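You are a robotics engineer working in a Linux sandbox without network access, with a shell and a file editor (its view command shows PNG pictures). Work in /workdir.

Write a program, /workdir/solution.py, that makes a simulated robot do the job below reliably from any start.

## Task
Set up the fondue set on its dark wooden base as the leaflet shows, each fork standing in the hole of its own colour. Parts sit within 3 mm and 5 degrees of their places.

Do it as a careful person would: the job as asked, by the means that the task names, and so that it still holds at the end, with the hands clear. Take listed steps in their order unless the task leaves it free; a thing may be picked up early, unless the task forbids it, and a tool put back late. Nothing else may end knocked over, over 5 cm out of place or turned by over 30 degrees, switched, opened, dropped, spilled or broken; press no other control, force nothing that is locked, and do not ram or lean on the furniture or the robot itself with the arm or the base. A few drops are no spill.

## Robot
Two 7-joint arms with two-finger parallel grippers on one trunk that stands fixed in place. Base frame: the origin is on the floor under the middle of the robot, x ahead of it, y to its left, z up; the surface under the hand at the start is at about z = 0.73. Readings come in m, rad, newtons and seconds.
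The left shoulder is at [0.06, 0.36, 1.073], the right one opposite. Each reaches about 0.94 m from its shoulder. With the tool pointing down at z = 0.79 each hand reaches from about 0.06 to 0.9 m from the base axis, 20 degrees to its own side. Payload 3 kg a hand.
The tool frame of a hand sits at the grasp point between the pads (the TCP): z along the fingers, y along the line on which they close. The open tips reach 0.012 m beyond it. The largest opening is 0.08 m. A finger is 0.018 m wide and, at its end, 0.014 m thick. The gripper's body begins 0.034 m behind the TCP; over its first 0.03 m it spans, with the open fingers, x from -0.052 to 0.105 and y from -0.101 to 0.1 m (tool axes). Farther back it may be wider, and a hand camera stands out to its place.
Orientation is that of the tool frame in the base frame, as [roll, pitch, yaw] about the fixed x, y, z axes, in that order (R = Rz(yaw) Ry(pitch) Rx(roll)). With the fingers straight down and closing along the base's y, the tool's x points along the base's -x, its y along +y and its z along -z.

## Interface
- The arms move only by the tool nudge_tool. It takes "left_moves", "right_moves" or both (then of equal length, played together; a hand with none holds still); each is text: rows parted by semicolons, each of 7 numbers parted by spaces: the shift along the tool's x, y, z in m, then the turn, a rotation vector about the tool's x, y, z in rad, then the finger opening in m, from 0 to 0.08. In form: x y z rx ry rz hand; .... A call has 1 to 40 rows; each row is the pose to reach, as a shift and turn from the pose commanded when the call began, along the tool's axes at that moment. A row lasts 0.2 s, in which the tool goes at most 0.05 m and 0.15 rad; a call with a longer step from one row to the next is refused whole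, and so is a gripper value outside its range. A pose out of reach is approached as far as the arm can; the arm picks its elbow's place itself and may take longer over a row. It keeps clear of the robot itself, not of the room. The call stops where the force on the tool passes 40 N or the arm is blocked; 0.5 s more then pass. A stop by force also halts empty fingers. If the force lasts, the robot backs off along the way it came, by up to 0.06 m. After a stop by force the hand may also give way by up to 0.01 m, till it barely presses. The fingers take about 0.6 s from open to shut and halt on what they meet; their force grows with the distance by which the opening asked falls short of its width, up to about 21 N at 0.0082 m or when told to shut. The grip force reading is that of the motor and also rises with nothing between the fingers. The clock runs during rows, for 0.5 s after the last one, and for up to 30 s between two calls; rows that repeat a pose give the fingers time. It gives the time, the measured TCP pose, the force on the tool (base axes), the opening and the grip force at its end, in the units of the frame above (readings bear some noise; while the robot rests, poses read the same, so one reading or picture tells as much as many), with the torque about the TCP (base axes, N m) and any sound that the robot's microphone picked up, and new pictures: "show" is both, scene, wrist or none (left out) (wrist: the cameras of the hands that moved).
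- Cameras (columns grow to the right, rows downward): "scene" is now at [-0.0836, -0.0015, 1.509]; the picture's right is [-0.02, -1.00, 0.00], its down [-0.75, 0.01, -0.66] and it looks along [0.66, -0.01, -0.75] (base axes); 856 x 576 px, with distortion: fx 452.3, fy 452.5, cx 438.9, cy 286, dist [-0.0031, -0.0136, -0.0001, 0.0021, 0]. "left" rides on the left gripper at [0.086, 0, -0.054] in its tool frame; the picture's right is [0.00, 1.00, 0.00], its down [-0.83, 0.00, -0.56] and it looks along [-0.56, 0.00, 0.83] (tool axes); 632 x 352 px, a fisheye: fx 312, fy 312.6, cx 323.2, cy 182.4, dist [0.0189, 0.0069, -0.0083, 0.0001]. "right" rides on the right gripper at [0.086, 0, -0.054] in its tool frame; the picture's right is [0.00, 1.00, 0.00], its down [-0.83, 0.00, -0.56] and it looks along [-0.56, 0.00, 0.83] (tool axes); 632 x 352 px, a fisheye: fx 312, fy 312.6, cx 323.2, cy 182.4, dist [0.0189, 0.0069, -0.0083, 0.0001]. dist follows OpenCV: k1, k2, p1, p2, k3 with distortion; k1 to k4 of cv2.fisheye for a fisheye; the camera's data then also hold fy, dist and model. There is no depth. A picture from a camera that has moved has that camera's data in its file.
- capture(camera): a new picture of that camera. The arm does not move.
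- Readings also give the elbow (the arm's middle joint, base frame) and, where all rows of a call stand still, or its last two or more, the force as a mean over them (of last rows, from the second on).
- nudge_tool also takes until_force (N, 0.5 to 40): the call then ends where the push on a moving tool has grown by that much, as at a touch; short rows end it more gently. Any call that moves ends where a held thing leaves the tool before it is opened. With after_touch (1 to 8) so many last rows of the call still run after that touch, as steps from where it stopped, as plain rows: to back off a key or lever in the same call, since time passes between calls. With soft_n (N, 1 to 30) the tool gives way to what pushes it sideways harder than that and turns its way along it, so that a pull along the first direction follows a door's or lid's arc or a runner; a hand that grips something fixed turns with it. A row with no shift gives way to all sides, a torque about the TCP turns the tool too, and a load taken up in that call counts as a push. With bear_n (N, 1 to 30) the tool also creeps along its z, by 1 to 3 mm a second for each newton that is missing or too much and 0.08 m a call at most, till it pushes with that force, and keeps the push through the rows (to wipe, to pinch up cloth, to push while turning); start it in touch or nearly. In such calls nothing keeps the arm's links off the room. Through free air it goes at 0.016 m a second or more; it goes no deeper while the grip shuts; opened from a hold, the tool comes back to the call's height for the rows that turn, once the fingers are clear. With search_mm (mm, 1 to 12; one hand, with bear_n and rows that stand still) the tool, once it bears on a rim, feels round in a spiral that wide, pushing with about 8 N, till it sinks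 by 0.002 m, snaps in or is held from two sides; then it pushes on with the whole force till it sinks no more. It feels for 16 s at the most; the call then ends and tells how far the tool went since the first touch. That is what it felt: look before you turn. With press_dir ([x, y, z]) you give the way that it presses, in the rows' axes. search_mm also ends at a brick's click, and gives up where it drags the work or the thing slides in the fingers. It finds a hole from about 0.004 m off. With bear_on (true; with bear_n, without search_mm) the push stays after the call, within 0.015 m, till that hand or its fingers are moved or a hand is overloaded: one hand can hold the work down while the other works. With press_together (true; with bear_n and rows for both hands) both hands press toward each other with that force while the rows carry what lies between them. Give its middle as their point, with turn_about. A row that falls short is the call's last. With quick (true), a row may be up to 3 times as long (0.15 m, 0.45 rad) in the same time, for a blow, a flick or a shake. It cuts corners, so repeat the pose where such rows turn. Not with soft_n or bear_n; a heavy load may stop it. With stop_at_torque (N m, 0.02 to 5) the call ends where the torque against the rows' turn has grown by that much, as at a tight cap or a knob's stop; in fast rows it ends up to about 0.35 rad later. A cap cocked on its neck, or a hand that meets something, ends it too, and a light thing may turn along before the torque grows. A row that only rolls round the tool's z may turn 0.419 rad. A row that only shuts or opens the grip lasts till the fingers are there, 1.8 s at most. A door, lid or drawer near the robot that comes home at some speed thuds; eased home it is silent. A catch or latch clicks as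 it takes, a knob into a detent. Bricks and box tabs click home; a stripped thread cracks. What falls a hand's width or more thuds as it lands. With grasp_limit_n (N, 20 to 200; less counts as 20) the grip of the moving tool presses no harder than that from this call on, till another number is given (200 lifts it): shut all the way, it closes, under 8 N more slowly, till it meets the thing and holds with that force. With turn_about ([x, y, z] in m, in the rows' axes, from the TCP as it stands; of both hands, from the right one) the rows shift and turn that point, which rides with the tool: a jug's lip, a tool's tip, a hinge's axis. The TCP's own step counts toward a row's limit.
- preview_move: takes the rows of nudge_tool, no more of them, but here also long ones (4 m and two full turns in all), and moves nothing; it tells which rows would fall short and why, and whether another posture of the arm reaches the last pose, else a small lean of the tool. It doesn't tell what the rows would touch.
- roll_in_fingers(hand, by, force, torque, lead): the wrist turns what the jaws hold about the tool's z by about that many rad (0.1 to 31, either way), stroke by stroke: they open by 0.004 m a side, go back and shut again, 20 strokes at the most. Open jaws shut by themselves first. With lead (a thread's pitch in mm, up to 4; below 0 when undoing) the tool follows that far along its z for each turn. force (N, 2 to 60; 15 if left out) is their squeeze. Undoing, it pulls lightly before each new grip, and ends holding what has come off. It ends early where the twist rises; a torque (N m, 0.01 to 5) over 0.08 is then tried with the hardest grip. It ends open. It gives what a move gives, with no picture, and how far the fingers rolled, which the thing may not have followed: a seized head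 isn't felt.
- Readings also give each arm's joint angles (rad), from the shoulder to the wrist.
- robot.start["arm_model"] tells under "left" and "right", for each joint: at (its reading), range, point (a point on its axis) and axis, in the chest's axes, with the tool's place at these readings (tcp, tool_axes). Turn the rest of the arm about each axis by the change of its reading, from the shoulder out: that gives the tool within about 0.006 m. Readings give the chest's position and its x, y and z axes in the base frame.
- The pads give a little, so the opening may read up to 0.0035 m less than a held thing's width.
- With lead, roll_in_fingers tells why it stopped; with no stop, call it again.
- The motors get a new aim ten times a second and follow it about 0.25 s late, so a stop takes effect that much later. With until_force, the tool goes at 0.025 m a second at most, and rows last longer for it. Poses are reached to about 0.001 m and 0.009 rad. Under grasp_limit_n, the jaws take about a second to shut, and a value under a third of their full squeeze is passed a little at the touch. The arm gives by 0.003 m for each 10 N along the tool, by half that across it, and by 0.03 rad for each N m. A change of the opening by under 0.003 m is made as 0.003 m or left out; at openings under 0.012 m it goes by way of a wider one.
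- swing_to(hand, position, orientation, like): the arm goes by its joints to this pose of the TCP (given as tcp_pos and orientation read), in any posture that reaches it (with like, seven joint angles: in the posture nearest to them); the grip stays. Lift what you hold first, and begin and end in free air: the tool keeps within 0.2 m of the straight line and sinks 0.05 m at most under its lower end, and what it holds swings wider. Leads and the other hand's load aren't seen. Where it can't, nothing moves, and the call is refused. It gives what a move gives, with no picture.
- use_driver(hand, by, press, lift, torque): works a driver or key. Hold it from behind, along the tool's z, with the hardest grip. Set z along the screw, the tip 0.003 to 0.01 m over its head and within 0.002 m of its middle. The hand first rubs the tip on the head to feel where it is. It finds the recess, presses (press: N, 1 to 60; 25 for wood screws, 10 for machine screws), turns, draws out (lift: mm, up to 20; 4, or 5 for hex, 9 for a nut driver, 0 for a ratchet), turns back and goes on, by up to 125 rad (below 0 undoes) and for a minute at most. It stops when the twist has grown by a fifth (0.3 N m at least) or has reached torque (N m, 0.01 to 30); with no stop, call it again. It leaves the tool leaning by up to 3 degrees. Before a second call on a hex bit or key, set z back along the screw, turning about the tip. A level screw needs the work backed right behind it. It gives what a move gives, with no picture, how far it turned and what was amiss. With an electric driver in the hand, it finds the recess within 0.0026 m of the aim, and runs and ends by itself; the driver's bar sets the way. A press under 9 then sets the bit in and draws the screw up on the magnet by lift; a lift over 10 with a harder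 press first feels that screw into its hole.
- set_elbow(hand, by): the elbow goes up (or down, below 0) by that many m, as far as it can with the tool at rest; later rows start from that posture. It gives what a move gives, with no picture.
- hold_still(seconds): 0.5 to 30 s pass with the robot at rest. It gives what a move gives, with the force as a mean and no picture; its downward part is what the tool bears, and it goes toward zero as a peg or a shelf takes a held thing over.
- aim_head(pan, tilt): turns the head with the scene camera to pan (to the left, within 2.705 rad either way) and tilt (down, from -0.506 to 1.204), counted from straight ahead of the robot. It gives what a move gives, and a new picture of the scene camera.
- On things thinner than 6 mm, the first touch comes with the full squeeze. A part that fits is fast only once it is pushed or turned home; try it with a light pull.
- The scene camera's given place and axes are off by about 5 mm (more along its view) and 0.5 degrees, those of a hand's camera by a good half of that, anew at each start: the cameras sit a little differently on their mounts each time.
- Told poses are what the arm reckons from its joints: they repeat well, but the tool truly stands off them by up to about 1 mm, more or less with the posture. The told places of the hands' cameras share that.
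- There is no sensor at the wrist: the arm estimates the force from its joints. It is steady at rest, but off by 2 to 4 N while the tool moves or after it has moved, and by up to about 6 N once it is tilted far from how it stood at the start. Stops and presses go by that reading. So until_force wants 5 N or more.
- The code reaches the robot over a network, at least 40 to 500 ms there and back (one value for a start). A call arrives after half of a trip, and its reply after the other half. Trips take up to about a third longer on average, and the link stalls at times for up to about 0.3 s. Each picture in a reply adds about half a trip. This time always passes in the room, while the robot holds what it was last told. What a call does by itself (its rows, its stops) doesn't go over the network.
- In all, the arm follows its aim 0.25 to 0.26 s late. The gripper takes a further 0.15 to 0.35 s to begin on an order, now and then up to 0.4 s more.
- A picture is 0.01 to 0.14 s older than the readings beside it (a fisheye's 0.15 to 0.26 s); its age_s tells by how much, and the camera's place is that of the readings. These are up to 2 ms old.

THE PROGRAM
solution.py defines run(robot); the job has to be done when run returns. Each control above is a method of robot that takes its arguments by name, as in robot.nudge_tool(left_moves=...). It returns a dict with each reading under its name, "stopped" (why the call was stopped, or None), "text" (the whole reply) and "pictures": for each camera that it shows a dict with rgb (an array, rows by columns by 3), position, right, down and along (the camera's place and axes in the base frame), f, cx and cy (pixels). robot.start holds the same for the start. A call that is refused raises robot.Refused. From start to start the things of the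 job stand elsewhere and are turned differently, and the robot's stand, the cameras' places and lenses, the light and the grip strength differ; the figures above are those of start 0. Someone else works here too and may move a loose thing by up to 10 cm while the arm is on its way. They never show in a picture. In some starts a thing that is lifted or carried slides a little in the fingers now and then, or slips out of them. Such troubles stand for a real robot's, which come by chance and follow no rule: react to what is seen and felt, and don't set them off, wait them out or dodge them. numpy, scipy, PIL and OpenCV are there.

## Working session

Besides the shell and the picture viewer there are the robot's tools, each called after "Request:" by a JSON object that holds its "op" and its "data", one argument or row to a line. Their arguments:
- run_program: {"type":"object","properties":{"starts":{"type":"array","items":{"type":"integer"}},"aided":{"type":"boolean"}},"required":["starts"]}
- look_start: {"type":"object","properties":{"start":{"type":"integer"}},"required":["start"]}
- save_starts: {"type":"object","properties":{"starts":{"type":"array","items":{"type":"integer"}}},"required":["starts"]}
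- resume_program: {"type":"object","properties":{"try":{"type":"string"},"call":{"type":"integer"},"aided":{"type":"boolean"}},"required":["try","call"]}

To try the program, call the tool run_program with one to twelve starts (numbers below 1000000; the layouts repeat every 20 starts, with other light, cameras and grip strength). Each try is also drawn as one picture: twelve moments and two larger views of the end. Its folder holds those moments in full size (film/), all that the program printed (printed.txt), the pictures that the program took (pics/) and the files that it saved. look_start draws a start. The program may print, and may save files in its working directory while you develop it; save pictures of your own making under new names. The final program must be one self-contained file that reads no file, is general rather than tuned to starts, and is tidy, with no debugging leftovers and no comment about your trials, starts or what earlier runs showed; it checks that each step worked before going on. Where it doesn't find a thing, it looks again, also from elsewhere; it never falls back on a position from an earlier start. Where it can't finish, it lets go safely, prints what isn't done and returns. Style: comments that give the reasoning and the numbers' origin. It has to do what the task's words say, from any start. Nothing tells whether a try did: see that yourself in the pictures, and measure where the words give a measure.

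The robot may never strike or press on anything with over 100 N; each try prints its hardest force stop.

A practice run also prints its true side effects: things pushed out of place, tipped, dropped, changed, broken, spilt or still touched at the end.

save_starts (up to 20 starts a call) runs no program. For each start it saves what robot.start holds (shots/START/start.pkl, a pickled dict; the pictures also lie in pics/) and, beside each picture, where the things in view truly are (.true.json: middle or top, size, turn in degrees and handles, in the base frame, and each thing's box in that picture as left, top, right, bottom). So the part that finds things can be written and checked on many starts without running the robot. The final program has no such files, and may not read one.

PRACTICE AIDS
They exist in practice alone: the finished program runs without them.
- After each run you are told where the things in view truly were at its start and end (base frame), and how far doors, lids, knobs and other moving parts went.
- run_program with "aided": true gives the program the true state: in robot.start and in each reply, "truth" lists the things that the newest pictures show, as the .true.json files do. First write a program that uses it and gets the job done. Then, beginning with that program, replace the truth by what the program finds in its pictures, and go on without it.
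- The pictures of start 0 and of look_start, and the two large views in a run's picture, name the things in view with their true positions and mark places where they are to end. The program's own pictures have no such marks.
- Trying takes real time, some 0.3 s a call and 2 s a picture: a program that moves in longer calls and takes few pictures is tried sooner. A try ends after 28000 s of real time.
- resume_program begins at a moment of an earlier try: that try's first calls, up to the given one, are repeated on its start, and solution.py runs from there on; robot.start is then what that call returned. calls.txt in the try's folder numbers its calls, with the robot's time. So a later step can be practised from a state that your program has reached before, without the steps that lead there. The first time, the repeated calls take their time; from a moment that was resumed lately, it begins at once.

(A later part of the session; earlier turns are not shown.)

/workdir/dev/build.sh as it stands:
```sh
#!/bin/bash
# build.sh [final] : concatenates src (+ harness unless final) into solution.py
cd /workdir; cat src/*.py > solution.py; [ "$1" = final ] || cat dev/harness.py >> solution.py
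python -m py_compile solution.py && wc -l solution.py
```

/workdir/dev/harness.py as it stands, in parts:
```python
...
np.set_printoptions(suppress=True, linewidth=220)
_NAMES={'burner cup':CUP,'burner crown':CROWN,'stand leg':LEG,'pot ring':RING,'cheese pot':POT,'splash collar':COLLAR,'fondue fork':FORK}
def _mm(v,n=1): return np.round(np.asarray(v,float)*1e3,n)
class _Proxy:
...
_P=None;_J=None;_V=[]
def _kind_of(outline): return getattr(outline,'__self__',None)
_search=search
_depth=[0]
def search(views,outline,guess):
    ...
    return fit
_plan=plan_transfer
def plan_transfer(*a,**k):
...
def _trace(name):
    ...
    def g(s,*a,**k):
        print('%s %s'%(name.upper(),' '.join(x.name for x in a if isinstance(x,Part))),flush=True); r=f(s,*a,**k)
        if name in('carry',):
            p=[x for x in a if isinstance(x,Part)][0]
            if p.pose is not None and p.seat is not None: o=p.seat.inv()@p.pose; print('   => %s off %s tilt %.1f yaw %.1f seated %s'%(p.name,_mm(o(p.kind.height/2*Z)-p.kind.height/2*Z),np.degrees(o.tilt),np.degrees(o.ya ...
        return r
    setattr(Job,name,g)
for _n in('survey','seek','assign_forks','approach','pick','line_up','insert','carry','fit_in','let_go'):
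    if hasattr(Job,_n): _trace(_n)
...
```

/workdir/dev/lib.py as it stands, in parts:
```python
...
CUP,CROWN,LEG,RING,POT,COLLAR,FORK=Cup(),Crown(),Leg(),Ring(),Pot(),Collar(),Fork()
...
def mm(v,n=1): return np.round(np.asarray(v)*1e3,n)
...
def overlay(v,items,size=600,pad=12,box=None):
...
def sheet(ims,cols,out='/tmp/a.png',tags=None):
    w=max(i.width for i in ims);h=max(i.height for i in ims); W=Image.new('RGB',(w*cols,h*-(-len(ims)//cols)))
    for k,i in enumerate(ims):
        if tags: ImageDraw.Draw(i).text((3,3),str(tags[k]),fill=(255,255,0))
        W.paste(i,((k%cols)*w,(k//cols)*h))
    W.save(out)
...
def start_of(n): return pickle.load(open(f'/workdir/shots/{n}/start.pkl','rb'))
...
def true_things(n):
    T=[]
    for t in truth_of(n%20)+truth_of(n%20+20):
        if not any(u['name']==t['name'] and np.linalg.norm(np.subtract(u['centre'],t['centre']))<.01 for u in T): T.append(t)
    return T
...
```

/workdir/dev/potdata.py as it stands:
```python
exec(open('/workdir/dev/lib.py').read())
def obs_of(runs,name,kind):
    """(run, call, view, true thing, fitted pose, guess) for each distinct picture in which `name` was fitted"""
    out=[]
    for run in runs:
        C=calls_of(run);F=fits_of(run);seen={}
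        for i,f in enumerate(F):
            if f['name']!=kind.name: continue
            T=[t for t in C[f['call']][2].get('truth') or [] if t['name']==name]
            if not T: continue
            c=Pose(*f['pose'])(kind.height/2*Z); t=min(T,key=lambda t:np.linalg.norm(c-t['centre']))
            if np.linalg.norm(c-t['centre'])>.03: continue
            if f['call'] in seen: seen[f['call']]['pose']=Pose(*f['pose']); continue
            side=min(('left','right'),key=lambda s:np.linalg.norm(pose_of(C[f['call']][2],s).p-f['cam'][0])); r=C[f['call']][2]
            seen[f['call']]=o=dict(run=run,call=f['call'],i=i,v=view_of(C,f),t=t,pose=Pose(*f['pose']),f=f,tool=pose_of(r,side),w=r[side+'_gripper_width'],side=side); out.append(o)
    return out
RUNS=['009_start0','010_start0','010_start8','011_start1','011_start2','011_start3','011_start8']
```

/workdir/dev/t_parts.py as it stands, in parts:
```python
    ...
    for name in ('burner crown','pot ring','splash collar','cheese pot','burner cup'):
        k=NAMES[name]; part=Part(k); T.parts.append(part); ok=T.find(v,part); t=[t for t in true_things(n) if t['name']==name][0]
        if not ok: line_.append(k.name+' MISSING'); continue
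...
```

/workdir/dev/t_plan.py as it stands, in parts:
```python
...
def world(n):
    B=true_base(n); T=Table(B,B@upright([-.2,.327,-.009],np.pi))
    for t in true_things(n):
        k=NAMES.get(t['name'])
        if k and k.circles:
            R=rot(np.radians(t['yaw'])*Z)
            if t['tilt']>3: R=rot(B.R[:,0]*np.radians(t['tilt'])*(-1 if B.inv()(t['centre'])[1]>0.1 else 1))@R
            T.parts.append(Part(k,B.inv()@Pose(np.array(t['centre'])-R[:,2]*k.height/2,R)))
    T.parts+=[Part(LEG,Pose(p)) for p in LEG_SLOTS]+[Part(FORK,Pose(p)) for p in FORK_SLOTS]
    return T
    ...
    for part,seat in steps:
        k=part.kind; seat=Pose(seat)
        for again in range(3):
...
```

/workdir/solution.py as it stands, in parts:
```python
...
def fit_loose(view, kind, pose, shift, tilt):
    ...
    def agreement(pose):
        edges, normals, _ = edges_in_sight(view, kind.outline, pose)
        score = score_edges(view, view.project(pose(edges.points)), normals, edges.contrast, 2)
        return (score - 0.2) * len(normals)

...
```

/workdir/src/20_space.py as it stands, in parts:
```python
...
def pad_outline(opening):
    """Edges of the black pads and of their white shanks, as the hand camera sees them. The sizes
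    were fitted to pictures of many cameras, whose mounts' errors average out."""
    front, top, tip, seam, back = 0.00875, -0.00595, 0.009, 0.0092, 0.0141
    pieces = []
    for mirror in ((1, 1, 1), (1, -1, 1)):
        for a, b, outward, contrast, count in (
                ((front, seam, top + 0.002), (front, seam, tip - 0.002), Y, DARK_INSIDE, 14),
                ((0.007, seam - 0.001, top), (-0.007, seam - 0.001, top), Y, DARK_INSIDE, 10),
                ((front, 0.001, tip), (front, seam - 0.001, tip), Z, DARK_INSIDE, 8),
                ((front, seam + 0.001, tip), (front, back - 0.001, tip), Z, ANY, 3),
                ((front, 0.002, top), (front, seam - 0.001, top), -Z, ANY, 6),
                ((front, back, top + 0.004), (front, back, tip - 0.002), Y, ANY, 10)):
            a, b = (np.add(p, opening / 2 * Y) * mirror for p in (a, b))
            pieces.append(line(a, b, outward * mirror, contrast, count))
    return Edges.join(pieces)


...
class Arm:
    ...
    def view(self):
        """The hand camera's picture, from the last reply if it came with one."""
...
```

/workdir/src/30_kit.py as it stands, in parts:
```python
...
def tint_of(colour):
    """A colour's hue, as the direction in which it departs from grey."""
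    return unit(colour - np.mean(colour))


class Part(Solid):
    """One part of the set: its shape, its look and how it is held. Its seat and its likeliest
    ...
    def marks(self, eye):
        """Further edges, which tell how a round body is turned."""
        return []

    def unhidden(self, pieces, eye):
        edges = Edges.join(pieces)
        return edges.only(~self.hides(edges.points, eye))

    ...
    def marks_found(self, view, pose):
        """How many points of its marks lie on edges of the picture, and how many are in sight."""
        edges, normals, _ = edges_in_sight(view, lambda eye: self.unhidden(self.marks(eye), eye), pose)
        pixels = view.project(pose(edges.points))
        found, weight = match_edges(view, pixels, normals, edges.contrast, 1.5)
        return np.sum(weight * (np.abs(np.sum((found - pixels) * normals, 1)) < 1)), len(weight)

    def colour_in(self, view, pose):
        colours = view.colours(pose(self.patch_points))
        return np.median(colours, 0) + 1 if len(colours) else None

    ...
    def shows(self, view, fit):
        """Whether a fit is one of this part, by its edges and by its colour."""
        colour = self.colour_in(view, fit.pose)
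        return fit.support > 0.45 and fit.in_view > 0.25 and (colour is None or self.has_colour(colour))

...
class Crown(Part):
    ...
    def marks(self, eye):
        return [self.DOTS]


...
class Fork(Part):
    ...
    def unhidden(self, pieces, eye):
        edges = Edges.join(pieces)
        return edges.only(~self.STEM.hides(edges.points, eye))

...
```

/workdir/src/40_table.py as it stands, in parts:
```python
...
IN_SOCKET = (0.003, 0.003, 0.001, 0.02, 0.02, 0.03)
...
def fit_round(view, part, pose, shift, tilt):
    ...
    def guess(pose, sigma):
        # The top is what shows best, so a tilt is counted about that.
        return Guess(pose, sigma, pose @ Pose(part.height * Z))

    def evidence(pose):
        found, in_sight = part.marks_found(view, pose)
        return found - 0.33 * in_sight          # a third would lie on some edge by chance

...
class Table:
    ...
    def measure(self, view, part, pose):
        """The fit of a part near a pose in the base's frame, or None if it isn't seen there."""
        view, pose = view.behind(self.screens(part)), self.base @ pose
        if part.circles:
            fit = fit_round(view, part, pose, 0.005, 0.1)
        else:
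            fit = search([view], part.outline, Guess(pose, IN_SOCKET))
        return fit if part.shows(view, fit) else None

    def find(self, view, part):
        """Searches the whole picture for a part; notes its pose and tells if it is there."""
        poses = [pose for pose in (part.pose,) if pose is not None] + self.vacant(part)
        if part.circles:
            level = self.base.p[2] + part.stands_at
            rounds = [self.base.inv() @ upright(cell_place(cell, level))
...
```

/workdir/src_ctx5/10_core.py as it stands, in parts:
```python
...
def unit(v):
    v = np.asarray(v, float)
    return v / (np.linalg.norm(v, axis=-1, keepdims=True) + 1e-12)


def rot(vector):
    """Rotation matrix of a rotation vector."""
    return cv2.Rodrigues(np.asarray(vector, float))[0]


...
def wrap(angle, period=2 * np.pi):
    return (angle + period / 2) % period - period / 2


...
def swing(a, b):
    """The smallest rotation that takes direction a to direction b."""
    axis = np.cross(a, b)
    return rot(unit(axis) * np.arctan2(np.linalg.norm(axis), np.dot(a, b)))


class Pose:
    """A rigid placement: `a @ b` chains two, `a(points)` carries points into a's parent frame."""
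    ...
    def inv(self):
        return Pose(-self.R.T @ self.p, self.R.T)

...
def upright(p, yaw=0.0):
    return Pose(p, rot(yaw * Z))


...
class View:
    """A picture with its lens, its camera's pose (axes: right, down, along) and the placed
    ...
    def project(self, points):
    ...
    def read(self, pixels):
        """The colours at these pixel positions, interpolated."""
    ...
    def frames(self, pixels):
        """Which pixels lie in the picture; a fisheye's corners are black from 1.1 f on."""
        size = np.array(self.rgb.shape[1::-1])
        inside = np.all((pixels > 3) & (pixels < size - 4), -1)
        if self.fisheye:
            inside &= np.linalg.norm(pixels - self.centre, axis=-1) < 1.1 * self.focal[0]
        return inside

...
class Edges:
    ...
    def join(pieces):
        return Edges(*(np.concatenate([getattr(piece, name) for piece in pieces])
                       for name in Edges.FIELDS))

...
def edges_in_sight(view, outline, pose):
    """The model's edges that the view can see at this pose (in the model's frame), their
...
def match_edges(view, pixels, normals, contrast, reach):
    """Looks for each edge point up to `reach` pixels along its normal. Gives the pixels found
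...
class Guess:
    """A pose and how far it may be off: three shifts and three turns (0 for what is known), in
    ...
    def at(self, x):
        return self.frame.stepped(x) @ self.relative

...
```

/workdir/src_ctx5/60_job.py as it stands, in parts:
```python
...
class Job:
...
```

```bash
cd /workdir && python - <<'EOF'
s=open('dev/harness.py').read()
s=s.replace("_NAMES={'burner cup':CUP,'burner crown':CROWN,'stand leg':LEG,'pot ring':RING,'cheese pot':POT,'splash collar':COLLAR,'fondue fork':FORK}","_NAMES={'burner cup':Cup,'burner crown':Crown,'stand leg':Leg,'pot ring':Ring,'cheese pot':Pot,'splash collar':Collar,'fondue fork':Fork}")
a=s.index('_depth=[0]'); b=s.index('_plan=plan_transfer')
s=s[:a]+'''_Q=[None]
def _log(fit,v,k,guess,tag=''):
    name=k.name if k else 'base'; g=guess.at(np.zeros(6)); t=''
    if k and _P.truth:
        c=fit.pose(k.middle); T=[u for u in _P.truth if _NAMES.get(u['name']) is type(k)]
        if T: u=min(T,key=lambda u:np.linalg.norm(c-u['centre'])); t='| vs truth %s tilt %.1f yaw %.1f'%(_mm(c-u['centre']),u['tilt'],u['yaw'])
    if k and k.period and k.circles: a,b=k.marks_found(v,fit.pose); tag+=' marks %.2f/%d'%(a/max(b,1),b)
    if k and not k.shows(v,fit): tag+=' NOSHOW'
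    print('      fit[%d] %s sup %.2f view %.2f p %s d %s tilt %.1f yaw %.1f%s %s'%(len(_V),name,fit.support,fit.in_view,_mm(fit.pose.p),_mm(fit.pose.p-g.p),np.degrees(fit.pose.tilt),np.degrees(fit.pose.yaw),tag,t),flush=True)
    _V.append(0); pickle.dump(dict(call=_P.n,name=name,tint=getattr(k,'tint',None),support=fit.support,pose=(fit.pose.p,fit.pose.R),guess=(g.p,g.R),sigma=guess.sigma,frame=(guess.frame.p,guess.frame.R),cam=(v.pose.p,v.pose.R),screens=[(p.p,p.R,so.tubes,so.boxes) for p,so in v.screens]),_FF); _FF.flush()
def search(views,outline,guess):
    fit=_search(views,outline,guess); v=views[0]; k=_kind_of(outline)
    if v.fisheye and (k or outline is base_marks):
        if _Q[0] is not None: _Q[0].append((fit,v,k,guess))
        else: _log(fit,v,k,guess)
    return fit
_fr=fit_round
def fit_round(view,part,pose,*a):
    _Q[0]=[]
    try: fit=_fr(view,part,pose,*a)
    finally: _Q[0]=None
    if view.fisheye: _log(fit,view,part,Guess(pose,np.ones(6)))
    return fit
_sh=Job.see_held
def _see(s,arm,view,part):
    _Q[0]=q=[]
    try: _sh(s,arm,view,part)
    finally: _Q[0]=None
    pose=arm.pose@part.in_hand; i=int(np.argmin([np.linalg.norm(f[0].pose.p-pose.p) for f in q])); f=q[i]
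    _log(f[0],f[1],part,q[0][3],' held%d tcp %s'%(i,_mm(part.in_hand.inv().p)))
Job.see_held=_see
'''+s[b:]
s=s.replace("_mm(o(p.kind.height/2*Z)-p.kind.height/2*Z),np.degrees(o.tilt),np.degrees(o.yaw),p.seated)","_mm(o(p.middle)-p.middle),np.degrees(o.tilt),np.degrees(o.yaw),round(p.misfit,2))").replace('seated %s','misfit %s')
s=s.replace("'approach','pick','line_up','insert','carry','fit_in','let_go'","'pick','insert','carry','review'")
open('dev/harness.py','w').write(s)
EOF
dev/build.sh
cat > /tmp/t.py <<'EOF'
exec(open('/workdir/dev/potdata.py').read())
for name,k in (('cheese pot',POT),('pot ring',RING),('burner crown',CROWN)):
    out=[]
    for o in obs_of(RUNS,name,k):
        v=o['v'];t=o['t']
        if o['w']<k.grip_width+.004 and len(out)%2: out.append(''); continue
        tp=Pose(o['pose'].p,swing(Z,o['pose'].axis)@rot(np.radians(t['yaw'])*Z))
        f=fit_round(v,k,tp,.005,.1); a,b=k.marks_found(v,f.pose); whole=v.frames(v.project(f.pose(k.skin))).mean()
        bad=max(((x/y,y) for x,y in (k.marks_found(v,f.pose@upright((0,0,0),a)) for a in np.arange(.12,k.period-.12,.001/k.radius)) if y>=12),default=(0,0))
        out.append('%.2f/%d(%.2f)w%.1f y%.0f'%(a/max(b,1),b,bad[0],whole,np.degrees(wrap(f.pose.yaw-np.radians(t['yaw']),k.period))))
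    print(name,' | '.join(x for x in out if x))
EOF
python /tmp/t.py
```

```text
1814 solution.py
cheese pot 0.86/38(0.30)w1.0 y-0 | 0.97/37(0.31)w0.9 y0 | 1.00/37(0.25)w0.9 y-0 | 0.97/37(0.67)w1.0 y0 | 0.64/37(0.45)w1.0 y2 | 0.93/37(0.24)w0.9 y0 | 1.00/37(0.33)w0.9 y-0 | 1.00/37(0.33)w0.9 y-0 | 0.70/37(0.60)w1.0 y2 | 0.97/37(0.43)w1.0 y-0 | 0.93/37(0.28)w0.9 y-0 | 0.99/37(0.33)w0.9 y0 | 0.97/37(0.56)w1.0 y0 | 0.97/37(0.34)w1.0 y0 | 0.95/37(0.29)w0.9 y1 | 0.95/37(0.35)w0.9 y-0 | 1.00/37(0.34)w0.9 y0 | 0.97/37(0.67)w1.0 y0 | 0.84/37(0.43)w1.0 y0 | 0.95/37(0.33)w0.9 y-0 | 1.00/37(0.34)w0.9 y-0 | 0.67/37(0.70)w1.0 y2 | 0.93/38(0.29)w1.0 y0 | 0.99/37(0.31)w0.9 y0 | 0.63/37(0.56)w1.0 y3 | 1.00/52(0.40)w0.9 y0 | 0.60/35(0.43)w1.0 y-2 | 0.54/33(0.41)w0.9 y0 | 0.83/37(0.33)w0.9 y-0 | 0.70/37(0.35)w0.9 y-2 | 0.73/37(0.50)w0.9 y0 | 0.31/20(0.28)w0.9 y-43 | 0.82/37(0.35)w0.9 y-0 | 0.84/37(0.23)w0.9 y0 | 0.83/37(0.21)w0.9 y0 | 0.66/30(0.37)w0.9 y0 | 0.55/30(0.61)w0.9 y-27 | 0.71/37(0.51)w0.9 y0 | 0.35/30(0.42)w0.9 y-30 | 0.62/37(0.38)w0.9 y0 | 0.67/37(0.32)w0.9 y0 | 0.79/37(0.42)w0.9 y1 | 1.00/24(0.44)w0.9 y-0 | 0.95/38(0.36)w1.0 y1 | 0.64/63(0.41)w1.0 y0 | 0.48/64(0.34)w1.0 y0 | 1.00/38(0.36)w1.0 y0 | 0.83/37(0.38)w1.0 y-0 | 0.86/37(0.23)w0.9 y-0 | 0.86/37(0.24)w0.9 y-0 | 0.84/37(0.26)w0.9 y-0 | 0.97/37(0.35)w1.0 y-1 | 0.88/64(0.55)w1.0 y-1 | 0.00/0(0.28)w0.8 y-6 | 0.00/0(0.21)w0.8 y-6 | 0.96/66(0.35)w1.0 y-1 | 0.95/66(0.34)w1.0 y-1 | 0.62/62(0.37)w1.0 y0 | 0.00/0(0.30)w0.8 y-6 | 0.00/0(0.34)w0.8 y-6 | 0.00/0(0.31)w0.8 y-6 | 0.61/62(0.38)w1.0 y-0 | 0.76/52(0.37)w1.0 y-0 | 0.00/0(0.26)w0.8 y-6 | 0.00/0(0.29)w0.8 y-6 | 0.00/0(0.30)w0.8 y-6 | 0.00/0(0.25)w0.8 y-6 | 0.00/0(0.27)w0.8 y-6 | 0.87/57(0.37)w1.0 y-1 | 0.83/31(0.44)w1.0 y-0 | 0.91/7(0.25)w0.8 y-3 | 1.00/6(0.31)w0.8 y-0 | 0.93/15(0.29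)w1.0 y1 | 0.96/37(0.21)w1.0 y-0 | 1.00/35(0.28)w0.9 y0 | 1.00/35(0.27)w0.9 y0 | 0.60/23(0.43)w1.0 y3 | 0.60/44(0.48)w1.0 y-0 | 1.00/3(0.23)w1.0 y0 | 0.00/0(0.23)w0.9 y-5 | 0.62/9(0.31)w0.9 y19 | 0.75/18(0.28)w0.9 y-0 | 0.76/18(0.28)w0.9 y-0 | 0.00/0(0.28)w0.9 y-6 | 0.93/14(0.51)w1.0 y-1 | 0.50/18(0.24)w0.8 y3 | 0.79/14(0.29)w0.8 y-1 | 1.00/14(0.32)w0.8 y-0 | 0.50/18(0.29)w0.8 y3 | 0.80/15(0.32)w0.8 y-0 | 0.61/18(0.35)w0.8 y2 | 0.89/35(0.59)w1.0 y-1 | 0.75/36(0.48)w1.0 y-1 | 0.75/8(0.42)w0.8 y-4 | 0.82/11(0.29)w0.8 y0 | 0.96/26(0.45)w1.0 y0 | 1.00/27(0.28)w1.0 y0 | 1.00/13(0.21)w0.8 y0 | 0.77/13(0.22)w0.8 y-0 | 1.00/13(0.21)w0.8 y-1 | 1.00/35(0.31)w1.0 y-1 | 0.99/36(0.33)w1.0 y-2 | 0.76/29(0.38)w1.0 y-3 | 0.92/36(0.26)w0.9 y0 | 0.93/36(0.31)w0.9 y-0 | 0.99/36(0.30)w0.9 y-0 | 0.71/32(0.58)w1.0 y1
pot ring 0.98/53(0.23)w1.0 y-0 | 0.97/40(0.12)w0.8 y0 | 0.77/52(0.15)w1.0 y0 | 0.98/57(0.22)w1.0 y-0 | 1.00/40(0.18)w0.8 y0 | 1.00/40(0.14)w0.8 y-0 | 0.81/58(0.15)w1.0 y-0 | 1.00/60(0.18)w1.0 y-0 | 0.96/60(0.19)w1.0 y-0 | 0.95/40(0.17)w0.8 y-0 | 0.93/40(0.15)w0.8 y0 | 0.72/60(0.15)w1.0 y-0 | 0.96/58(0.14)w1.0 y-0 | 0.93/40(0.12)w0.8 y0 | 0.72/60(0.15)w1.0 y0 | 0.96/60(0.15)w1.0 y-0 | 0.90/40(0.12)w0.8 y-0 | 0.90/40(0.10)w0.8 y-0 | 0.69/59(0.18)w1.0 y0 | 0.96/60(0.15)w1.0 y-0 | 0.97/40(0.17)w0.9 y-0 | 1.00/40(0.20)w0.9 y-0 | 0.65/60(0.16)w1.0 y1
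burner crown 0.98/83(0.19)w1.0 y0 | 1.00/42(0.14)w1.0 y0 | 1.00/42(0.11)w1.0 y0 | 1.00/84(0.16)w1.0 y0 | 0.96/83(0.16)w1.0 y-0 | 0.97/40(0.11)w1.0 y0 | 1.00/83(0.15)w1.0 y0 | 0.99/85(0.16)w1.0 y-0 | 0.95/42(0.07)w1.0 y0 | 0.95/42(0.08)w1.0 y0 | 0.98/88(0.16)w1.0 y-0 | 0.97/96(0.14)w1.0 y1 | 1.00/96(0.11)w1.0 y0 | 1.00/70(0.13)w1.0 y0 | 0.54/71(0.19)w1.0 y6 | 0.99/70(0.08)w1.0 y-0 | 0.96/90(0.12)w1.0 y-0 | 0.93/41(0.10)w1.0 y-1 | 0.95/40(0.11)w1.0 y0 | 1.00/89(0.12)w1.0 y-0 | 1.00/95(0.13)w1.0 y-1 | 0.96/87(0.16)w1.0 y-1 | 0.95/96(0.14)w1.0 y-2 | 0.89/84(0.11)w1.0 y-2 | 0.94/96(0.16)w1.0 y-2 | 0.93/86(0.12)w1.0 y-1 | 1.00/40(0.09)w1.0 y-1 | 1.00/40(0.10)w1.0 y-1 | 0.98/77(0.12)w1.0 y-0 | 0.97/80(0.10)w1.0 y-0 | 0.95/41(0.10)w1.0 y-1 | 0.96/81(0.12)w1.0 y-0
```

```bash
cd /workdir && cat > /tmp/t.py <<'EOF'
exec(open('/workdir/dev/potdata.py').read())
ims=[];tags=[];k=POT
for o in obs_of(RUNS,'cheese pot',k):
    v=o['v'];t=o['t']
    tp=Pose(o['pose'].p,swing(Z,o['pose'].axis)@rot(np.radians(t['yaw'])*Z))
    f=fit_round(v,k,tp,.005,.1); a,b=k.marks_found(v,f.pose)
    e=np.degrees(wrap(f.pose.yaw-np.radians(t['yaw']),k.period))
    if b>=9 and (abs(e)>2.5 or a/b<.56):
        print(o['run'],o['call'],'w %.3f'%o['w'],'tilt',t['tilt'],'%.2f/%d'%(a/b,b),'err %.1f'%e,'sup %.2f'%f.support,mm(f.pose(k.middle)-t['centre']))
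        if len(ims)<9: ims.append(overlay(v,[(k.outline,f.pose)],size=500,box=[66,0,566,352])); tags.append('%s %d %.0f'%(o['run'],o['call'],e))
sheet(ims,3,tags=tags)
EOF
python /tmp/t.py
```

```text
010_start0 97 w 0.030 tilt 0 0.63/37 err 2.5 sup 0.74 [ 0.6 -0.5  1.3]
011_start1 96 w 0.030 tilt 0 0.54/33 err 0.2 sup 0.78 [-0.3  0.2  0.2]
011_start1 106 w 0.004 tilt 1 0.60/24 err -39.0 sup 0.54 [-0.6  0.2  1.6]
011_start1 107 w 0.004 tilt 1 0.31/20 err -42.7 sup 0.49 [-3.7 -5.7  0.6]
011_start1 128 w 0.004 tilt 1 0.38/30 err -22.5 sup 0.64 [ 0.9  0.2 -0.2]
011_start1 129 w 0.004 tilt 1 0.55/30 err -27.0 sup 0.61 [ 2.1 -0.2 -0.4]
011_start1 133 w 0.004 tilt 1 0.35/30 err -30.0 sup 0.64 [0.7 0.6 0.1]
011_start2 97 w 0.030 tilt 0 0.48/64 err 0.1 sup 0.82 [-1.1  0.3  0.4]
011_start3 94 w 0.030 tilt 0 0.60/23 err 2.5 sup 0.77 [ 0.8 -0.1  0.8]
011_start8 99 w 0.030 tilt 0 0.62/9 err 19.1 sup 0.91 [-0.4 -0.4  1.1]
011_start8 117 w 0.004 tilt 1 0.50/18 err 2.8 sup 0.66 [ 0.2 -0.9  2.3]
011_start8 124 w 0.004 tilt 1 0.50/18 err 2.5 sup 0.72 [ 0.3 -1.1  1.8]
011_start8 163 w 0.030 tilt 0 0.76/29 err -2.7 sup 0.66 [ 0.2 -1.4  1.1]
```

View /tmp/a.png

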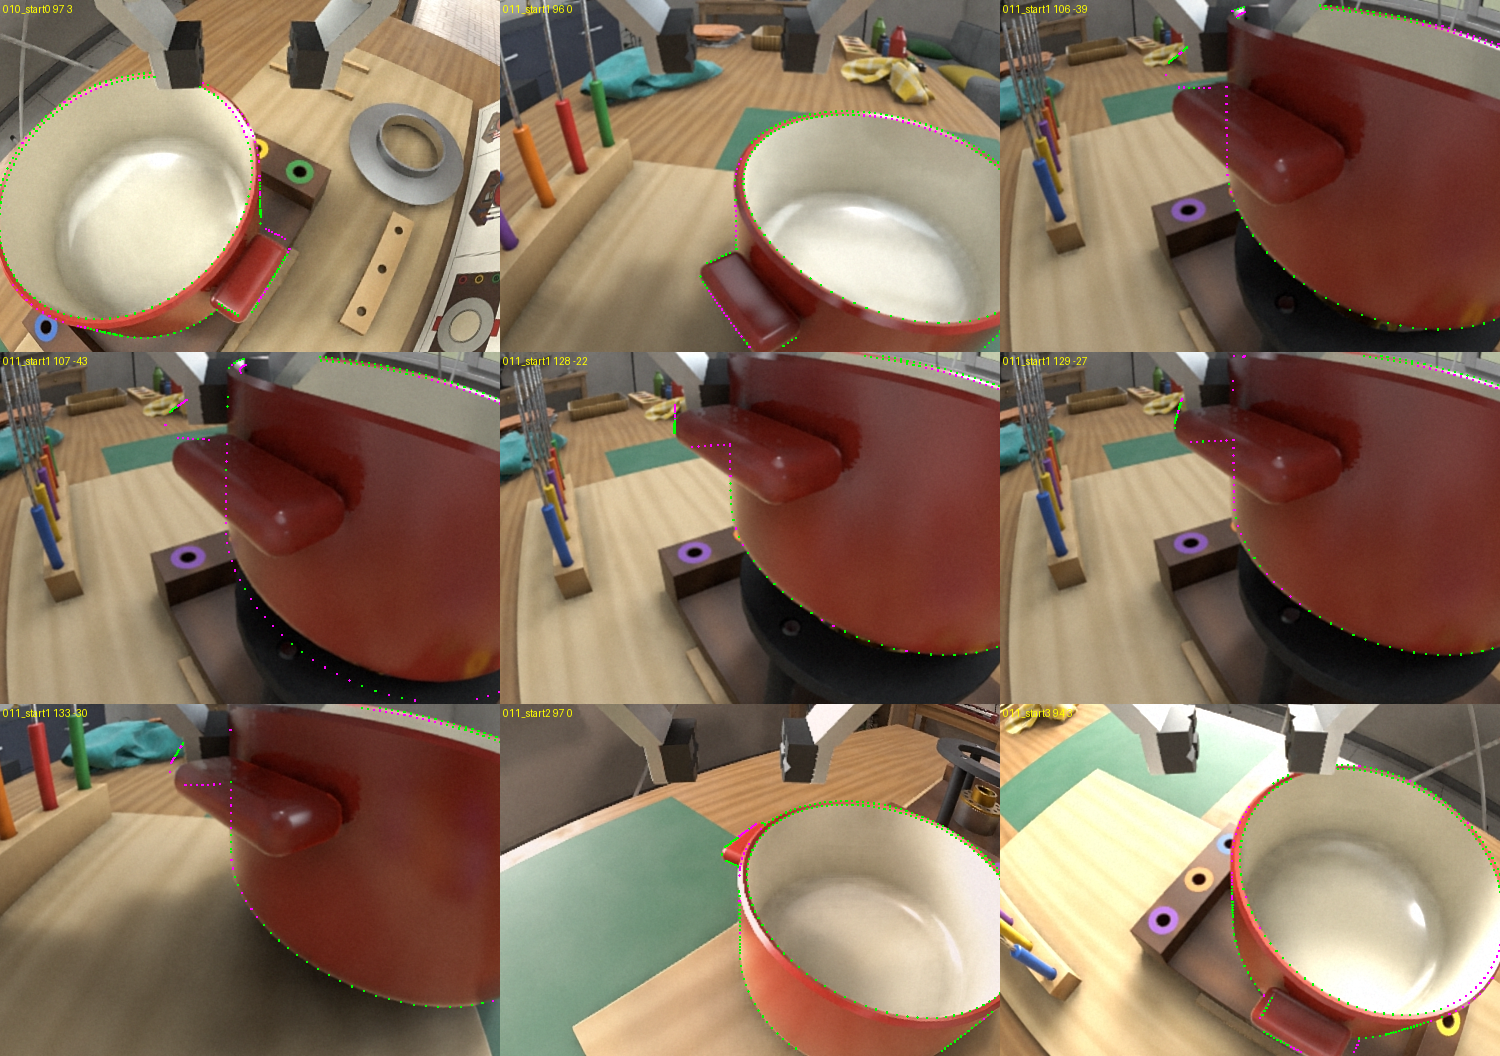

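```bash
cd /workdir && cat > /tmp/t.py <<'EOF'
exec(open('/workdir/dev/potdata.py').read())
ims=[];tags=[];k=POT
for o in obs_of(RUNS,'cheese pot',k):
    v=o['v'];t=o['t']
    if o['w']<.02: continue
    tp=Pose(o['pose'].p,swing(Z,o['pose'].axis)@rot(np.radians(t['yaw'])*Z))
    f=fit_round(v,k,tp,.005,.1); a,b=k.marks_found(v,f.pose)
    e=np.degrees(wrap(f.pose.yaw-np.radians(t['yaw']),k.period))
    if b>=12 and abs(e)>1.8:
        p2=f.pose@upright((0,0,0),-np.radians(e))
        print(o['run'],o['call'],'%.2f/%d'%(a/b,b),'err %.1f'%e,'sup %.2f'%f.support,mm(f.pose(k.middle)-t['centre']),'tilt %.1f'%np.degrees(f.pose.tilt),np.round(k.marks_found(v,p2),1))
        if len(ims)<8 and o['run']!='009_start0':
            for p in (f.pose,p2):
                c=min((v.project(p([0,s*.083,.062])) for s in (1,-1)),key=lambda c:np.linalg.norm(c-[316,150])); ims.append(overlay(v,[(k.outline,p)],size=380,box=[int(c[0]-60),int(c[1]-60),int(c[0]+60),int(c[1]+60)]))
sheet(ims,4)
EOF
python /tmp/t.py
```

```text
009_start0 105 0.64/37 err 2.3 sup 0.73 [0.5 0.1 1.2] tilt 0.2 [22. 37.]
009_start0 118 0.70/37 err 2.3 sup 0.74 [0.8 0.2 1.3] tilt 0.1 [14. 37.]
009_start0 159 0.67/37 err 2.2 sup 0.74 [ 0.7 -0.8  1.4] tilt 0.1 [19. 37.]
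010_start0 97 0.63/37 err 2.5 sup 0.74 [ 0.6 -0.5  1.3] tilt 0.1 [23. 37.]
011_start1 95 0.60/35 err -2.5 sup 0.76 [ 0.1 -0.2  0.4] tilt 0.2 [18. 32.]
011_start3 94 0.60/23 err 2.5 sup 0.77 [ 0.8 -0.1  0.8] tilt 0.0 [12. 26.]
011_start8 163 0.76/29 err -2.7 sup 0.66 [ 0.2 -1.4  1.1] tilt 0.2 [ 6.8 32. ]
```

View /tmp/a.png

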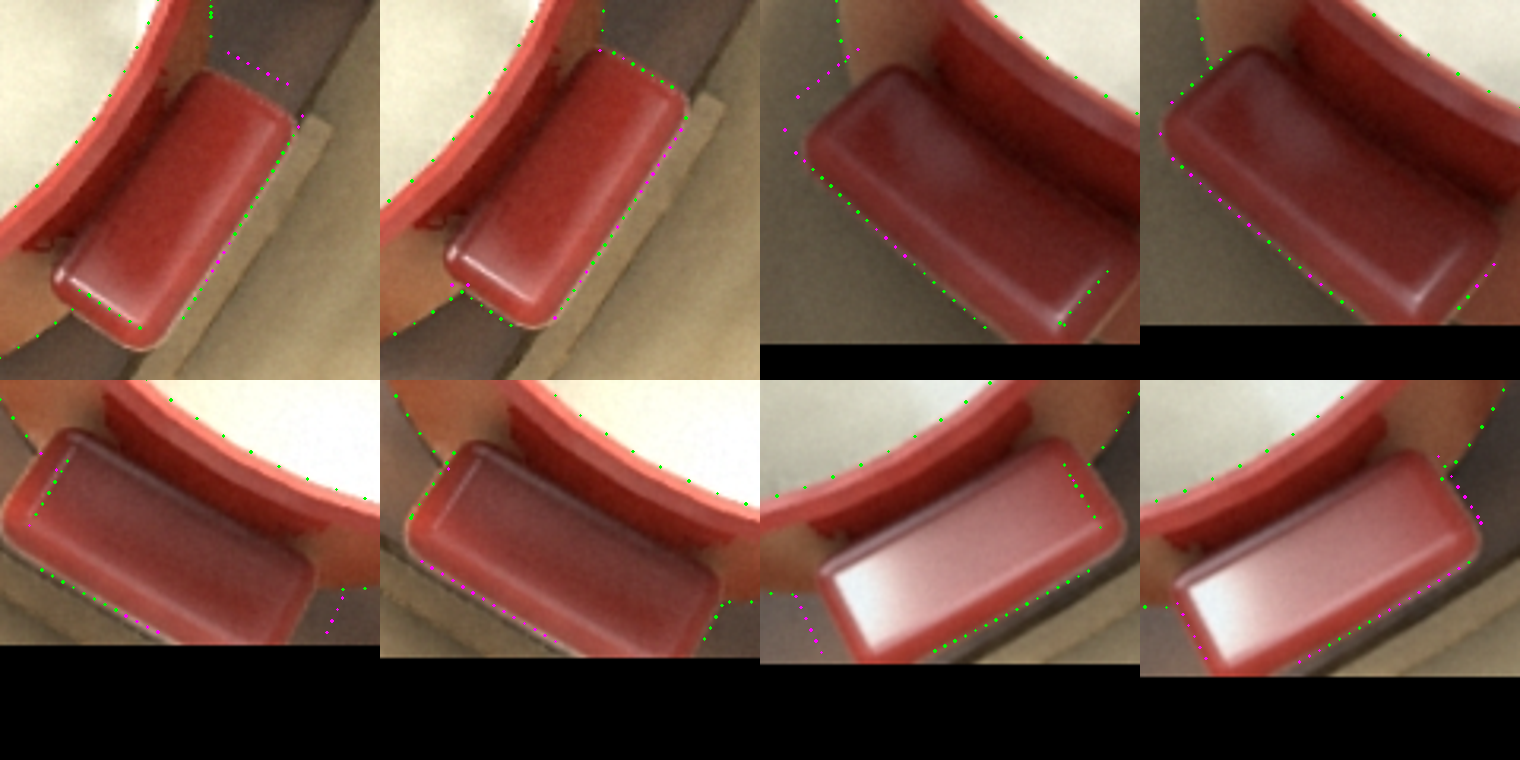

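```bash
cd /workdir && cat > /tmp/t.py <<'EOF'
exec(open('/workdir/dev/potdata.py').read())
k=POT; O=[o for o in obs_of(RUNS,'cheese pot',k) if o['w']>.02]
def mk(reach,tol):
    def marks_found(self, view, pose):
        edges, normals, _ = edges_in_sight(view, lambda eye: self.unhidden(self.marks(eye), eye), pose)
        pixels = view.project(pose(edges.points))
        found, weight = match_edges(view, pixels, normals, edges.contrast, reach)
        return np.sum(weight * (np.abs(np.sum((found - pixels) * normals, 1)) < tol)), len(weight)
    return marks_found
for reach,tol in ((1.5,1),(2,1.6),(2.5,2.2)):
    Part.marks_found=mk(reach,tol); out=[]
    for o in O:
        v=o['v'];t=o['t']
        tp=Pose(o['pose'].p,swing(Z,o['pose'].axis)@rot(np.radians(t['yaw'])*Z))
        f=fit_round(v,k,tp,.005,.1); a,b=k.marks_found(v,f.pose)
        e=np.degrees(wrap(f.pose.yaw-np.radians(t['yaw']),k.period))
        if b>=12: out.append('%.1f(%.2f)'%(e,a/b))
    print(reach,tol,' '.join(out))
    out=[]
    for n in range(0,40,2):
        v=View(start_of(n)['pictures']['scene']); t=[t for t in true_things(n) if t['name']=='cheese pot'][0]
        f=fit_round(v,k,upright(np.array(t['centre'])-k.middle,1.0),.005,.1); out.append('%.0f'%np.degrees(wrap(f.pose.yaw-np.radians(t['yaw']),k.period)))
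    print('  head',' '.join(out))
EOF
python /tmp/t.py
```

```text
1.5 1 -0.5(0.86) 0.1(0.97) 2.3(0.64) 2.3(0.70) -0.1(0.97) 0.1(0.97) 0.2(0.97) 0.2(0.97) 0.2(0.84) 2.2(0.67) 0.3(0.93) 2.5(0.63) 0.2(1.00) -2.5(0.60) 0.2(0.54) 0.2(0.66) 0.2(0.62) -0.0(1.00) 0.7(0.95) 0.2(0.64) 0.1(0.48) 0.3(1.00) -0.0(0.83) -0.5(0.97) -0.8(0.88) -0.6(0.96) -0.6(0.95) 0.4(0.62) -0.3(0.61) -0.3(0.76) -0.8(0.87) -0.5(0.83) 0.8(0.93) -0.1(0.96) 2.5(0.60) -0.1(0.60) -1.2(0.93) -1.1(0.89) -0.8(0.75) 0.1(0.96) 0.1(1.00) -0.6(1.00) -1.5(0.99) -2.7(0.76) 1.2(0.71)
  head 78 0 -1 1 1 60 1 0 57 12 1 -27 -0 -0 -2 -3 -23 1 -22 -20
2 1.6 0.3(0.93) 0.1(1.00) 0.1(1.00) 0.0(1.00) -0.1(1.00) 0.1(1.00) 0.1(1.00) 0.2(1.00) 0.2(0.97) -0.1(1.00) 0.3(0.93) 0.2(1.00) 0.2(1.00) 0.2(0.85) 0.2(0.91) 0.2(0.89) 0.2(0.94) -0.1(1.00) 0.7(0.95) 0.2(0.99) 0.1(0.98) 0.3(1.00) -0.0(1.00) -0.5(1.00) -1.0(0.97) -0.6(0.95) -0.6(0.94) 0.4(0.82) -0.3(0.90) -0.3(0.94) -0.8(0.87) -0.5(0.90) 0.8(1.00) -0.1(0.96) 0.2(1.00) -0.2(0.65) -1.2(1.00) -1.1(0.97) -0.8(0.94) 0.1(1.00) 0.1(1.00) -0.6(1.00) -1.5(0.99) -0.3(0.97) -0.2(0.87)
  head -2 0 -1 -0 1 61 1 0 -18 4 1 -1 -0 -0 -1 69 2 1 -21 4
2.5 2.2 0.3(0.82) 0.1(1.00) 0.1(1.00) 0.0(1.00) -0.1(1.00) 0.1(1.00) 0.1(1.00) 0.2(1.00) 0.2(1.00) -0.1(1.00) 0.3(0.84) 0.2(1.00) 0.2(1.00) 0.2(0.96) 0.2(1.00) 0.2(0.99) 0.2(0.99) -0.1(1.00) 0.7(1.00) 0.2(0.99) 0.1(1.00) 0.3(1.00) -0.0(1.00) -0.5(1.00) -0.8(0.97) -0.6(0.97) -0.6(0.99) 0.4(0.90) -0.3(1.00) -0.3(0.98) -0.8(0.87) -0.5(1.00) 0.8(1.00) -0.1(0.96) 0.2(1.00) -0.1(0.94) 47.0(0.41) 75.1(0.48) -84.3(0.55) -1.1(0.97) -1.3(1.00) 0.1(1.00) 0.1(1.00) -0.6(1.00) -1.5(0.99) -0.3(1.00) -0.2(1.00)
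  head -2 0 -1 1 1 -16 0 0 70 6 0 -1 -1 0 -2 -18 1 0 -25 4
```

```bash
cd /workdir && python - <<'EOF'
s=open('src/30_kit.py').read()
s=s.replace('''edges.contrast, 1.5)
        return np.sum(weight * (np.abs(np.sum((found - pixels) * normals, 1)) < 1)), len(weight)''','''edges.contrast, 2)
        return np.sum(weight * (np.abs(np.sum((found - pixels) * normals, 1)) < 1.6)), len(weight)''')
open('src/30_kit.py','w').write(s)
s=open('src/40_table.py').read()
s=s.replace("return found - 0.33 * in_sight          # a third would lie on some edge by chance","return found - 0.5 * in_sight           # up to half of them lie on some edge by chance")
s=s.replace('''        if part.circles:
            fit = fit_round(view, part, pose, 0.005, 0.1)
        else:
            fit = search([view], part.outline, Guess(pose, IN_SOCKET))
        return fit if part.shows(view, fit) else None
''','''        if part.circles:
            fit = fit_round(view, part, pose, 0.005, 0.1)
        else:
            fit = search([view], part.outline, Guess(pose, IN_SOCKET))
        if part.circles and part.period and view.arm:
            # The head camera's word on the turn is only a first guess; a hand's must be sure.
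            found, in_sight = part.marks_found(view, fit.pose)
            if found < 0.6 * max(in_sight, 16):
                return None
        return fit if part.shows(view, fit) else None
''')
open('src/40_table.py','w').write(s)
EOF
cat > /tmp/t.py <<'EOF'
exec(open('/workdir/dev/potdata.py').read())
# fork hues over views
for run in ['010_start0','011_start1','011_start3']:
    H={}
    for o in obs_of([run],'fondue fork',FORK):
        c=FORK.colour_in(o['v'],o['pose'])
        if c is None: continue
        t=tint_of(c); a=np.degrees(np.arctan2(t@unit([0,1,-1]),t@unit([2,-1,-1])))
        H.setdefault(o['t'].get('colour') or round(a/25),[]).append('%.0f%s'%(a,o['side'][0]))
    for k,v in H.items(): print(run,k,' '.join(v))
EOF
python /tmp/t.py; sed -i 's/Part(k,B/type(k)(B/; s/Part(LEG,Pose(p))/Leg(Pose(p))/; s/Part(FORK,Pose(p))/Fork(Pose(p))/; s/T.of(\([A-Z]\)\([A-Z]*\))/T.of(\1\L\2\E)/g; s/k=part.kind;/k=part;/; s/if k is FORK else .*$/if isinstance(k,Fork) else []/' dev/t_plan.py; sed -i 's/part=Part(k)/part=type(k)()/; s/Part(LEG,Pose(p))/Leg(Pose(p))/; s/Part(FORK,Pose(p))/Fork(Pose(p))/' dev/t_parts.py; python dev/t_plan.py "[0,4,6,8,10,12,16,19]"; python dev/t_parts.py "range(20)"
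```

```text
010_start0 2 55r 40r 38r 38r 38r 39r 40r 39r 42r
010_start0 1 14r 26l 21l 21l 21l 21l 21l 21l 22l
010_start0 0 9r 8r 8r 7r 9r 9r 6r 6r 7r 7r 6r 6r 8r 8r 7r 7r 7r 7r 8r 6r 7r 8r 8r 8r 7r 7r 8r 7r 7r 7r 8r 7r 6r 7r 6r 7r 7r 7r 7r 8r 7r 7r 7r 7r 6r
010_start0 3 77l
010_start0 4 108l 110l 110l 110l 110l 108l
010_start0 5 114l
010_start0 -5 -128r -134l -137l -135l
010_start0 -6 -144l -145l -143l -143l -138l
010_start0 -1 -19l
010_start0 -2 -50l -53l -52l -52l -55l -50l -50l -51l -53l -57l -52l -53l -47l -53l -54l -52l -54l -57l
010_start0 -3 -63l
011_start1 3 72r 71r
011_start1 1 16r
011_start1 0 6r 6r 5r 6r 6r
011_start1 2 40r 40r 40r 41r 41r 43r
011_start3 3 66r
011_start3 0 12r 7r 7r 7r 6r
011_start3 2 44r 44r 44r 43r 45r 39r 41r
011_start3 4 90r 103r 105r
011_start3 5 116r
0 [ 677. -100.] cup R1.0/15/11 cro R1.0/8/6 leg R1.0/8/4 leg R1.0/8/4 leg R1.0/8/4 rin R1.0/0/12 pot L1.0/0/12 col R1.0/8/19 for R0.6/0/21 for R0.7/0/7 for L1.0/38/7 for L1.0/0/7 for L0.7/0/7 for L1.0/0/7 4s
4 [573.  50.] cup L1.0/8/4 crown NONE leg L1.0/0/4 leg L1.0/0/4 leg L1.0/0/4 rin L0.9/15/12 pot L1.0/0/12 col L1.0/0/19 for R0.7/8/21 for R0.7/0/21 for R0.7/0/7 for R0.7/0/7 for R1.0/0/7 for R1.0/0/7 3s
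6 [ 677. -200.] cup R0.3/8/21 cro R1.0/8/6 leg R1.0/8/6 leg R1.0/8/4 leg R1.0/8/4 rin R1.0/0/12 pot R1.0/0/12 col R1.0/8/19 for R0.7/0/21 for R0.7/0/7 for R1.0/0/7 for R1.0/0/7 for R0.7/0/7 for R1.0/0/7 3s
8 [ 777. -100.] cup R1.0/15/8 cro R0.9/0/16 leg R1.0/15/4 leg R1.0/8/4 leg R1.0/0/4 rin R0.2/15/12 pot L1.0/23/12 col R1.0/0/19 for R0.4/30/21 for R0.7/0/7 for* L0.7/0/5 for R0.7/0/7 for L0.9/30/7 for L0.6/8/7 for L1.0/0/7 4s
10 [ 777. -150.] cup R1.0/15/6 cro R1.0/0/6 leg R1.0/15/4 leg R1.0/0/4 leg R1.0/0/4 rin R0.3/23/12 pot R0.3/8/12 col R1.0/0/19 for R0.7/15/21 for R0.7/0/7 for R0.3/23/7 for R0.8/30/7 for R0.7/15/7 for R1.0/0/7 3s
12 [677. -50.] cup R0.8/23/15 cro R1.0/15/6 leg R1.0/8/6 leg R1.0/8/4 leg R1.0/8/4 rin R1.0/0/12 pot L1.0/0/12 col R1.0/8/19 for R0.6/23/21 for R0.7/0/7 for L1.0/15/10 for L1.0/0/7 for L0.7/0/7 for L1.0/0/7 3s
16 [777. -50.] cup R0.8/23/11 cro R1.0/8/6 leg R1.0/23/4 leg R1.0/8/4 leg R1.0/0/4 rin R0.2/15/12 pot L1.0/0/12 col R1.0/0/19 for* L0.7/38/10 for R1.0/15/7 for R0.7/15/7 for L0.7/38/7 for L1.0/23/7 for L0.7/8/7 for L1.0/0/7 4s
19 [ 677. -100.] cup R0.2/15/7 cro L1.0/8/6 leg L1.0/8/6 leg R1.0/8/4 leg R1.0/8/4 rin R1.0/0/12 pot L1.0/0/12 col R1.0/8/19 for R0.6/0/21 for R0.7/0/7 for L1.0/38/7 for L1.0/0/7 for L0.7/0/7 for L1.0/0/7 3s
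0 [-202.  320.] crown 1/1/1 b0.33 | ring 2/1/-1 b0.89 | collar 2/2/0 b0.87 | pot 5/1/-1 b0.76 | cup 5/-10/-0 b0.83 9.7s 0.04s
1 [-199.  320.] crown 1/2/1 b0.35 | ring 2/1/-0 b0.93 | collar 1/1/-0 b0.93 | pot 4/1/7 b0.85 | cup 7/-8/0 b0.94 9.8s 0.04s
2 [-216.  327.] crown 6/-12/-1 b0.33 | ring 1/1/-0 b0.93 | collar 1/1/-0 b0.91 | pot 3/1/-1 b0.77 | cup 3/3/-0 b0.82 10.5s 0.04s
3 [-261.  335.] crown 2/2/-0 b0.41 | ring 3/1/-1 b0.92 | collar 1/1/-0 b0.89 | pot 0/1/-0 b0.76 | cup 3/2/0 b0.87 10.0s 0.03s
4 [-199.  332.] crown MISSING | ring 1/0/1 b0.85 | collar 3/2/0 b0.88 | pot 2/1/-0 b0.78 | cup 3/5/0 b0.81 8.9s 0.04s
5 [-202.  322.] crown 1/1/1 b0.35 | ring 2/1/-0 b0.96 | collar 1/1/-0 b0.95 | pot 5/2/1 b0.82 | cup 3/2/0 b0.89 9.3s 0.03s
6 [-202.  324.] crown 3/1/-3 b0.36 | ring 2/1/0 b0.89 | collar 2/1/0 b0.89 | pot 2/2/0 b0.76 | cup 5/2/-0 b0.85 9.9s 0.04s
7 [-199.  320.] crown 1/1/-1 b0.42 | ring 3/1/-1 b1.06 | collar 2/0/0 b1.05 | pot 4/3/-2 b0.89 | cup 6/-8/-0 b0.97 9.5s 0.04s
8 [-201.  330.] crown 10/-17/6 b0.34 | ring 3/1/1 b0.86 | collar 3/1/0 b0.82 | pot 3/1/1 b0.77 | cup 16/1/-0 b0.83 10.9s 0.04s
9 [-200.  324.] crown 1/2/-2 b0.37 | ring 2/1/-1 b0.85 | collar 1/1/0 b0.88 | pot 2/1/-2 b0.71 | cup 7/-6/-0 b0.77 9.4s 0.04s
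10 [-198.  324.] crown 1/2/-3 b0.38 | ring 2/0/-0 b0.86 | collar 1/1/0 b0.84 | pot 4/1/60 b0.73 | cup 6/-8/0 b0.79 9.9s 0.04s
11 [-203.  319.] crown 1/1/0 b0.32 | ring 1/1/-1 b0.83 | collar 2/1/-0 b0.82 | pot 2/2/50 b0.78 | cup 6/-10/0 b0.79 9.9s 0.04s
12 [-229.  328.] crown 7/-16/10 b0.51 | ring 1/1/-1 b0.87 | collar 1/0/0 b0.85 | pot 5/1/-1 b0.79 | cup 3/2/0 b0.80 10.1s 0.05s
13 [-200.  326.] crown 8/-11/2 b0.35 | ring 3/0/-1 b0.82 | collar 2/2/0 b0.81 | pot 2/2/-2 b0.70 | cup 5/2/0 b0.78 11.5s 0.04s
14 [-199.  322.] crown 12/1/-1 b0.39 | ring 3/0/-1 b0.92 | collar 0/1/0 b0.84 | pot 3/1/-0 b0.81 | cup 2/3/0 b0.86 10.6s 0.04s
15 [-202.  324.] crown 1/1/1 b0.61 | ring 2/1/-0 b0.89 | collar 1/1/0 b0.84 | pot 19/-8/-3 b0.78 | cup 8/-6/0 b0.81 10.3s 0.04s
16 [-202.  324.] crown 1/2/-1 b0.43 | ring 2/1/1 b1.01 | collar 1/1/0 b0.97 | pot 3/2/-22 b0.88 | cup 5/-10/-0 b0.93 11.7s 0.04s
17 [-199.  322.] crown 6/-11/-2 b0.43 | ring 2/0/-1 b0.86 | collar 1/0/-0 b0.85 | pot 3/2/-0 b0.76 | cup 3/2/-0 b0.82 10.3s 0.04s
18 [-198.  324.] crown 2/0/-2 b0.42 | ring 2/0/-2 b0.88 | collar 2/2/0 b0.86 | pot 2/2/4 b0.77 | cup 7/-13/0 b0.84 9.9s 0.04s
19 [-197.  328.] crown 2/2/-3 b0.40 | ring 3/1/-1 b0.93 | collar 0/0/0 b0.93 | pot 3/2/-0 b0.81 | cup 3/3/0 b0.87 10.6s 0.04s
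```

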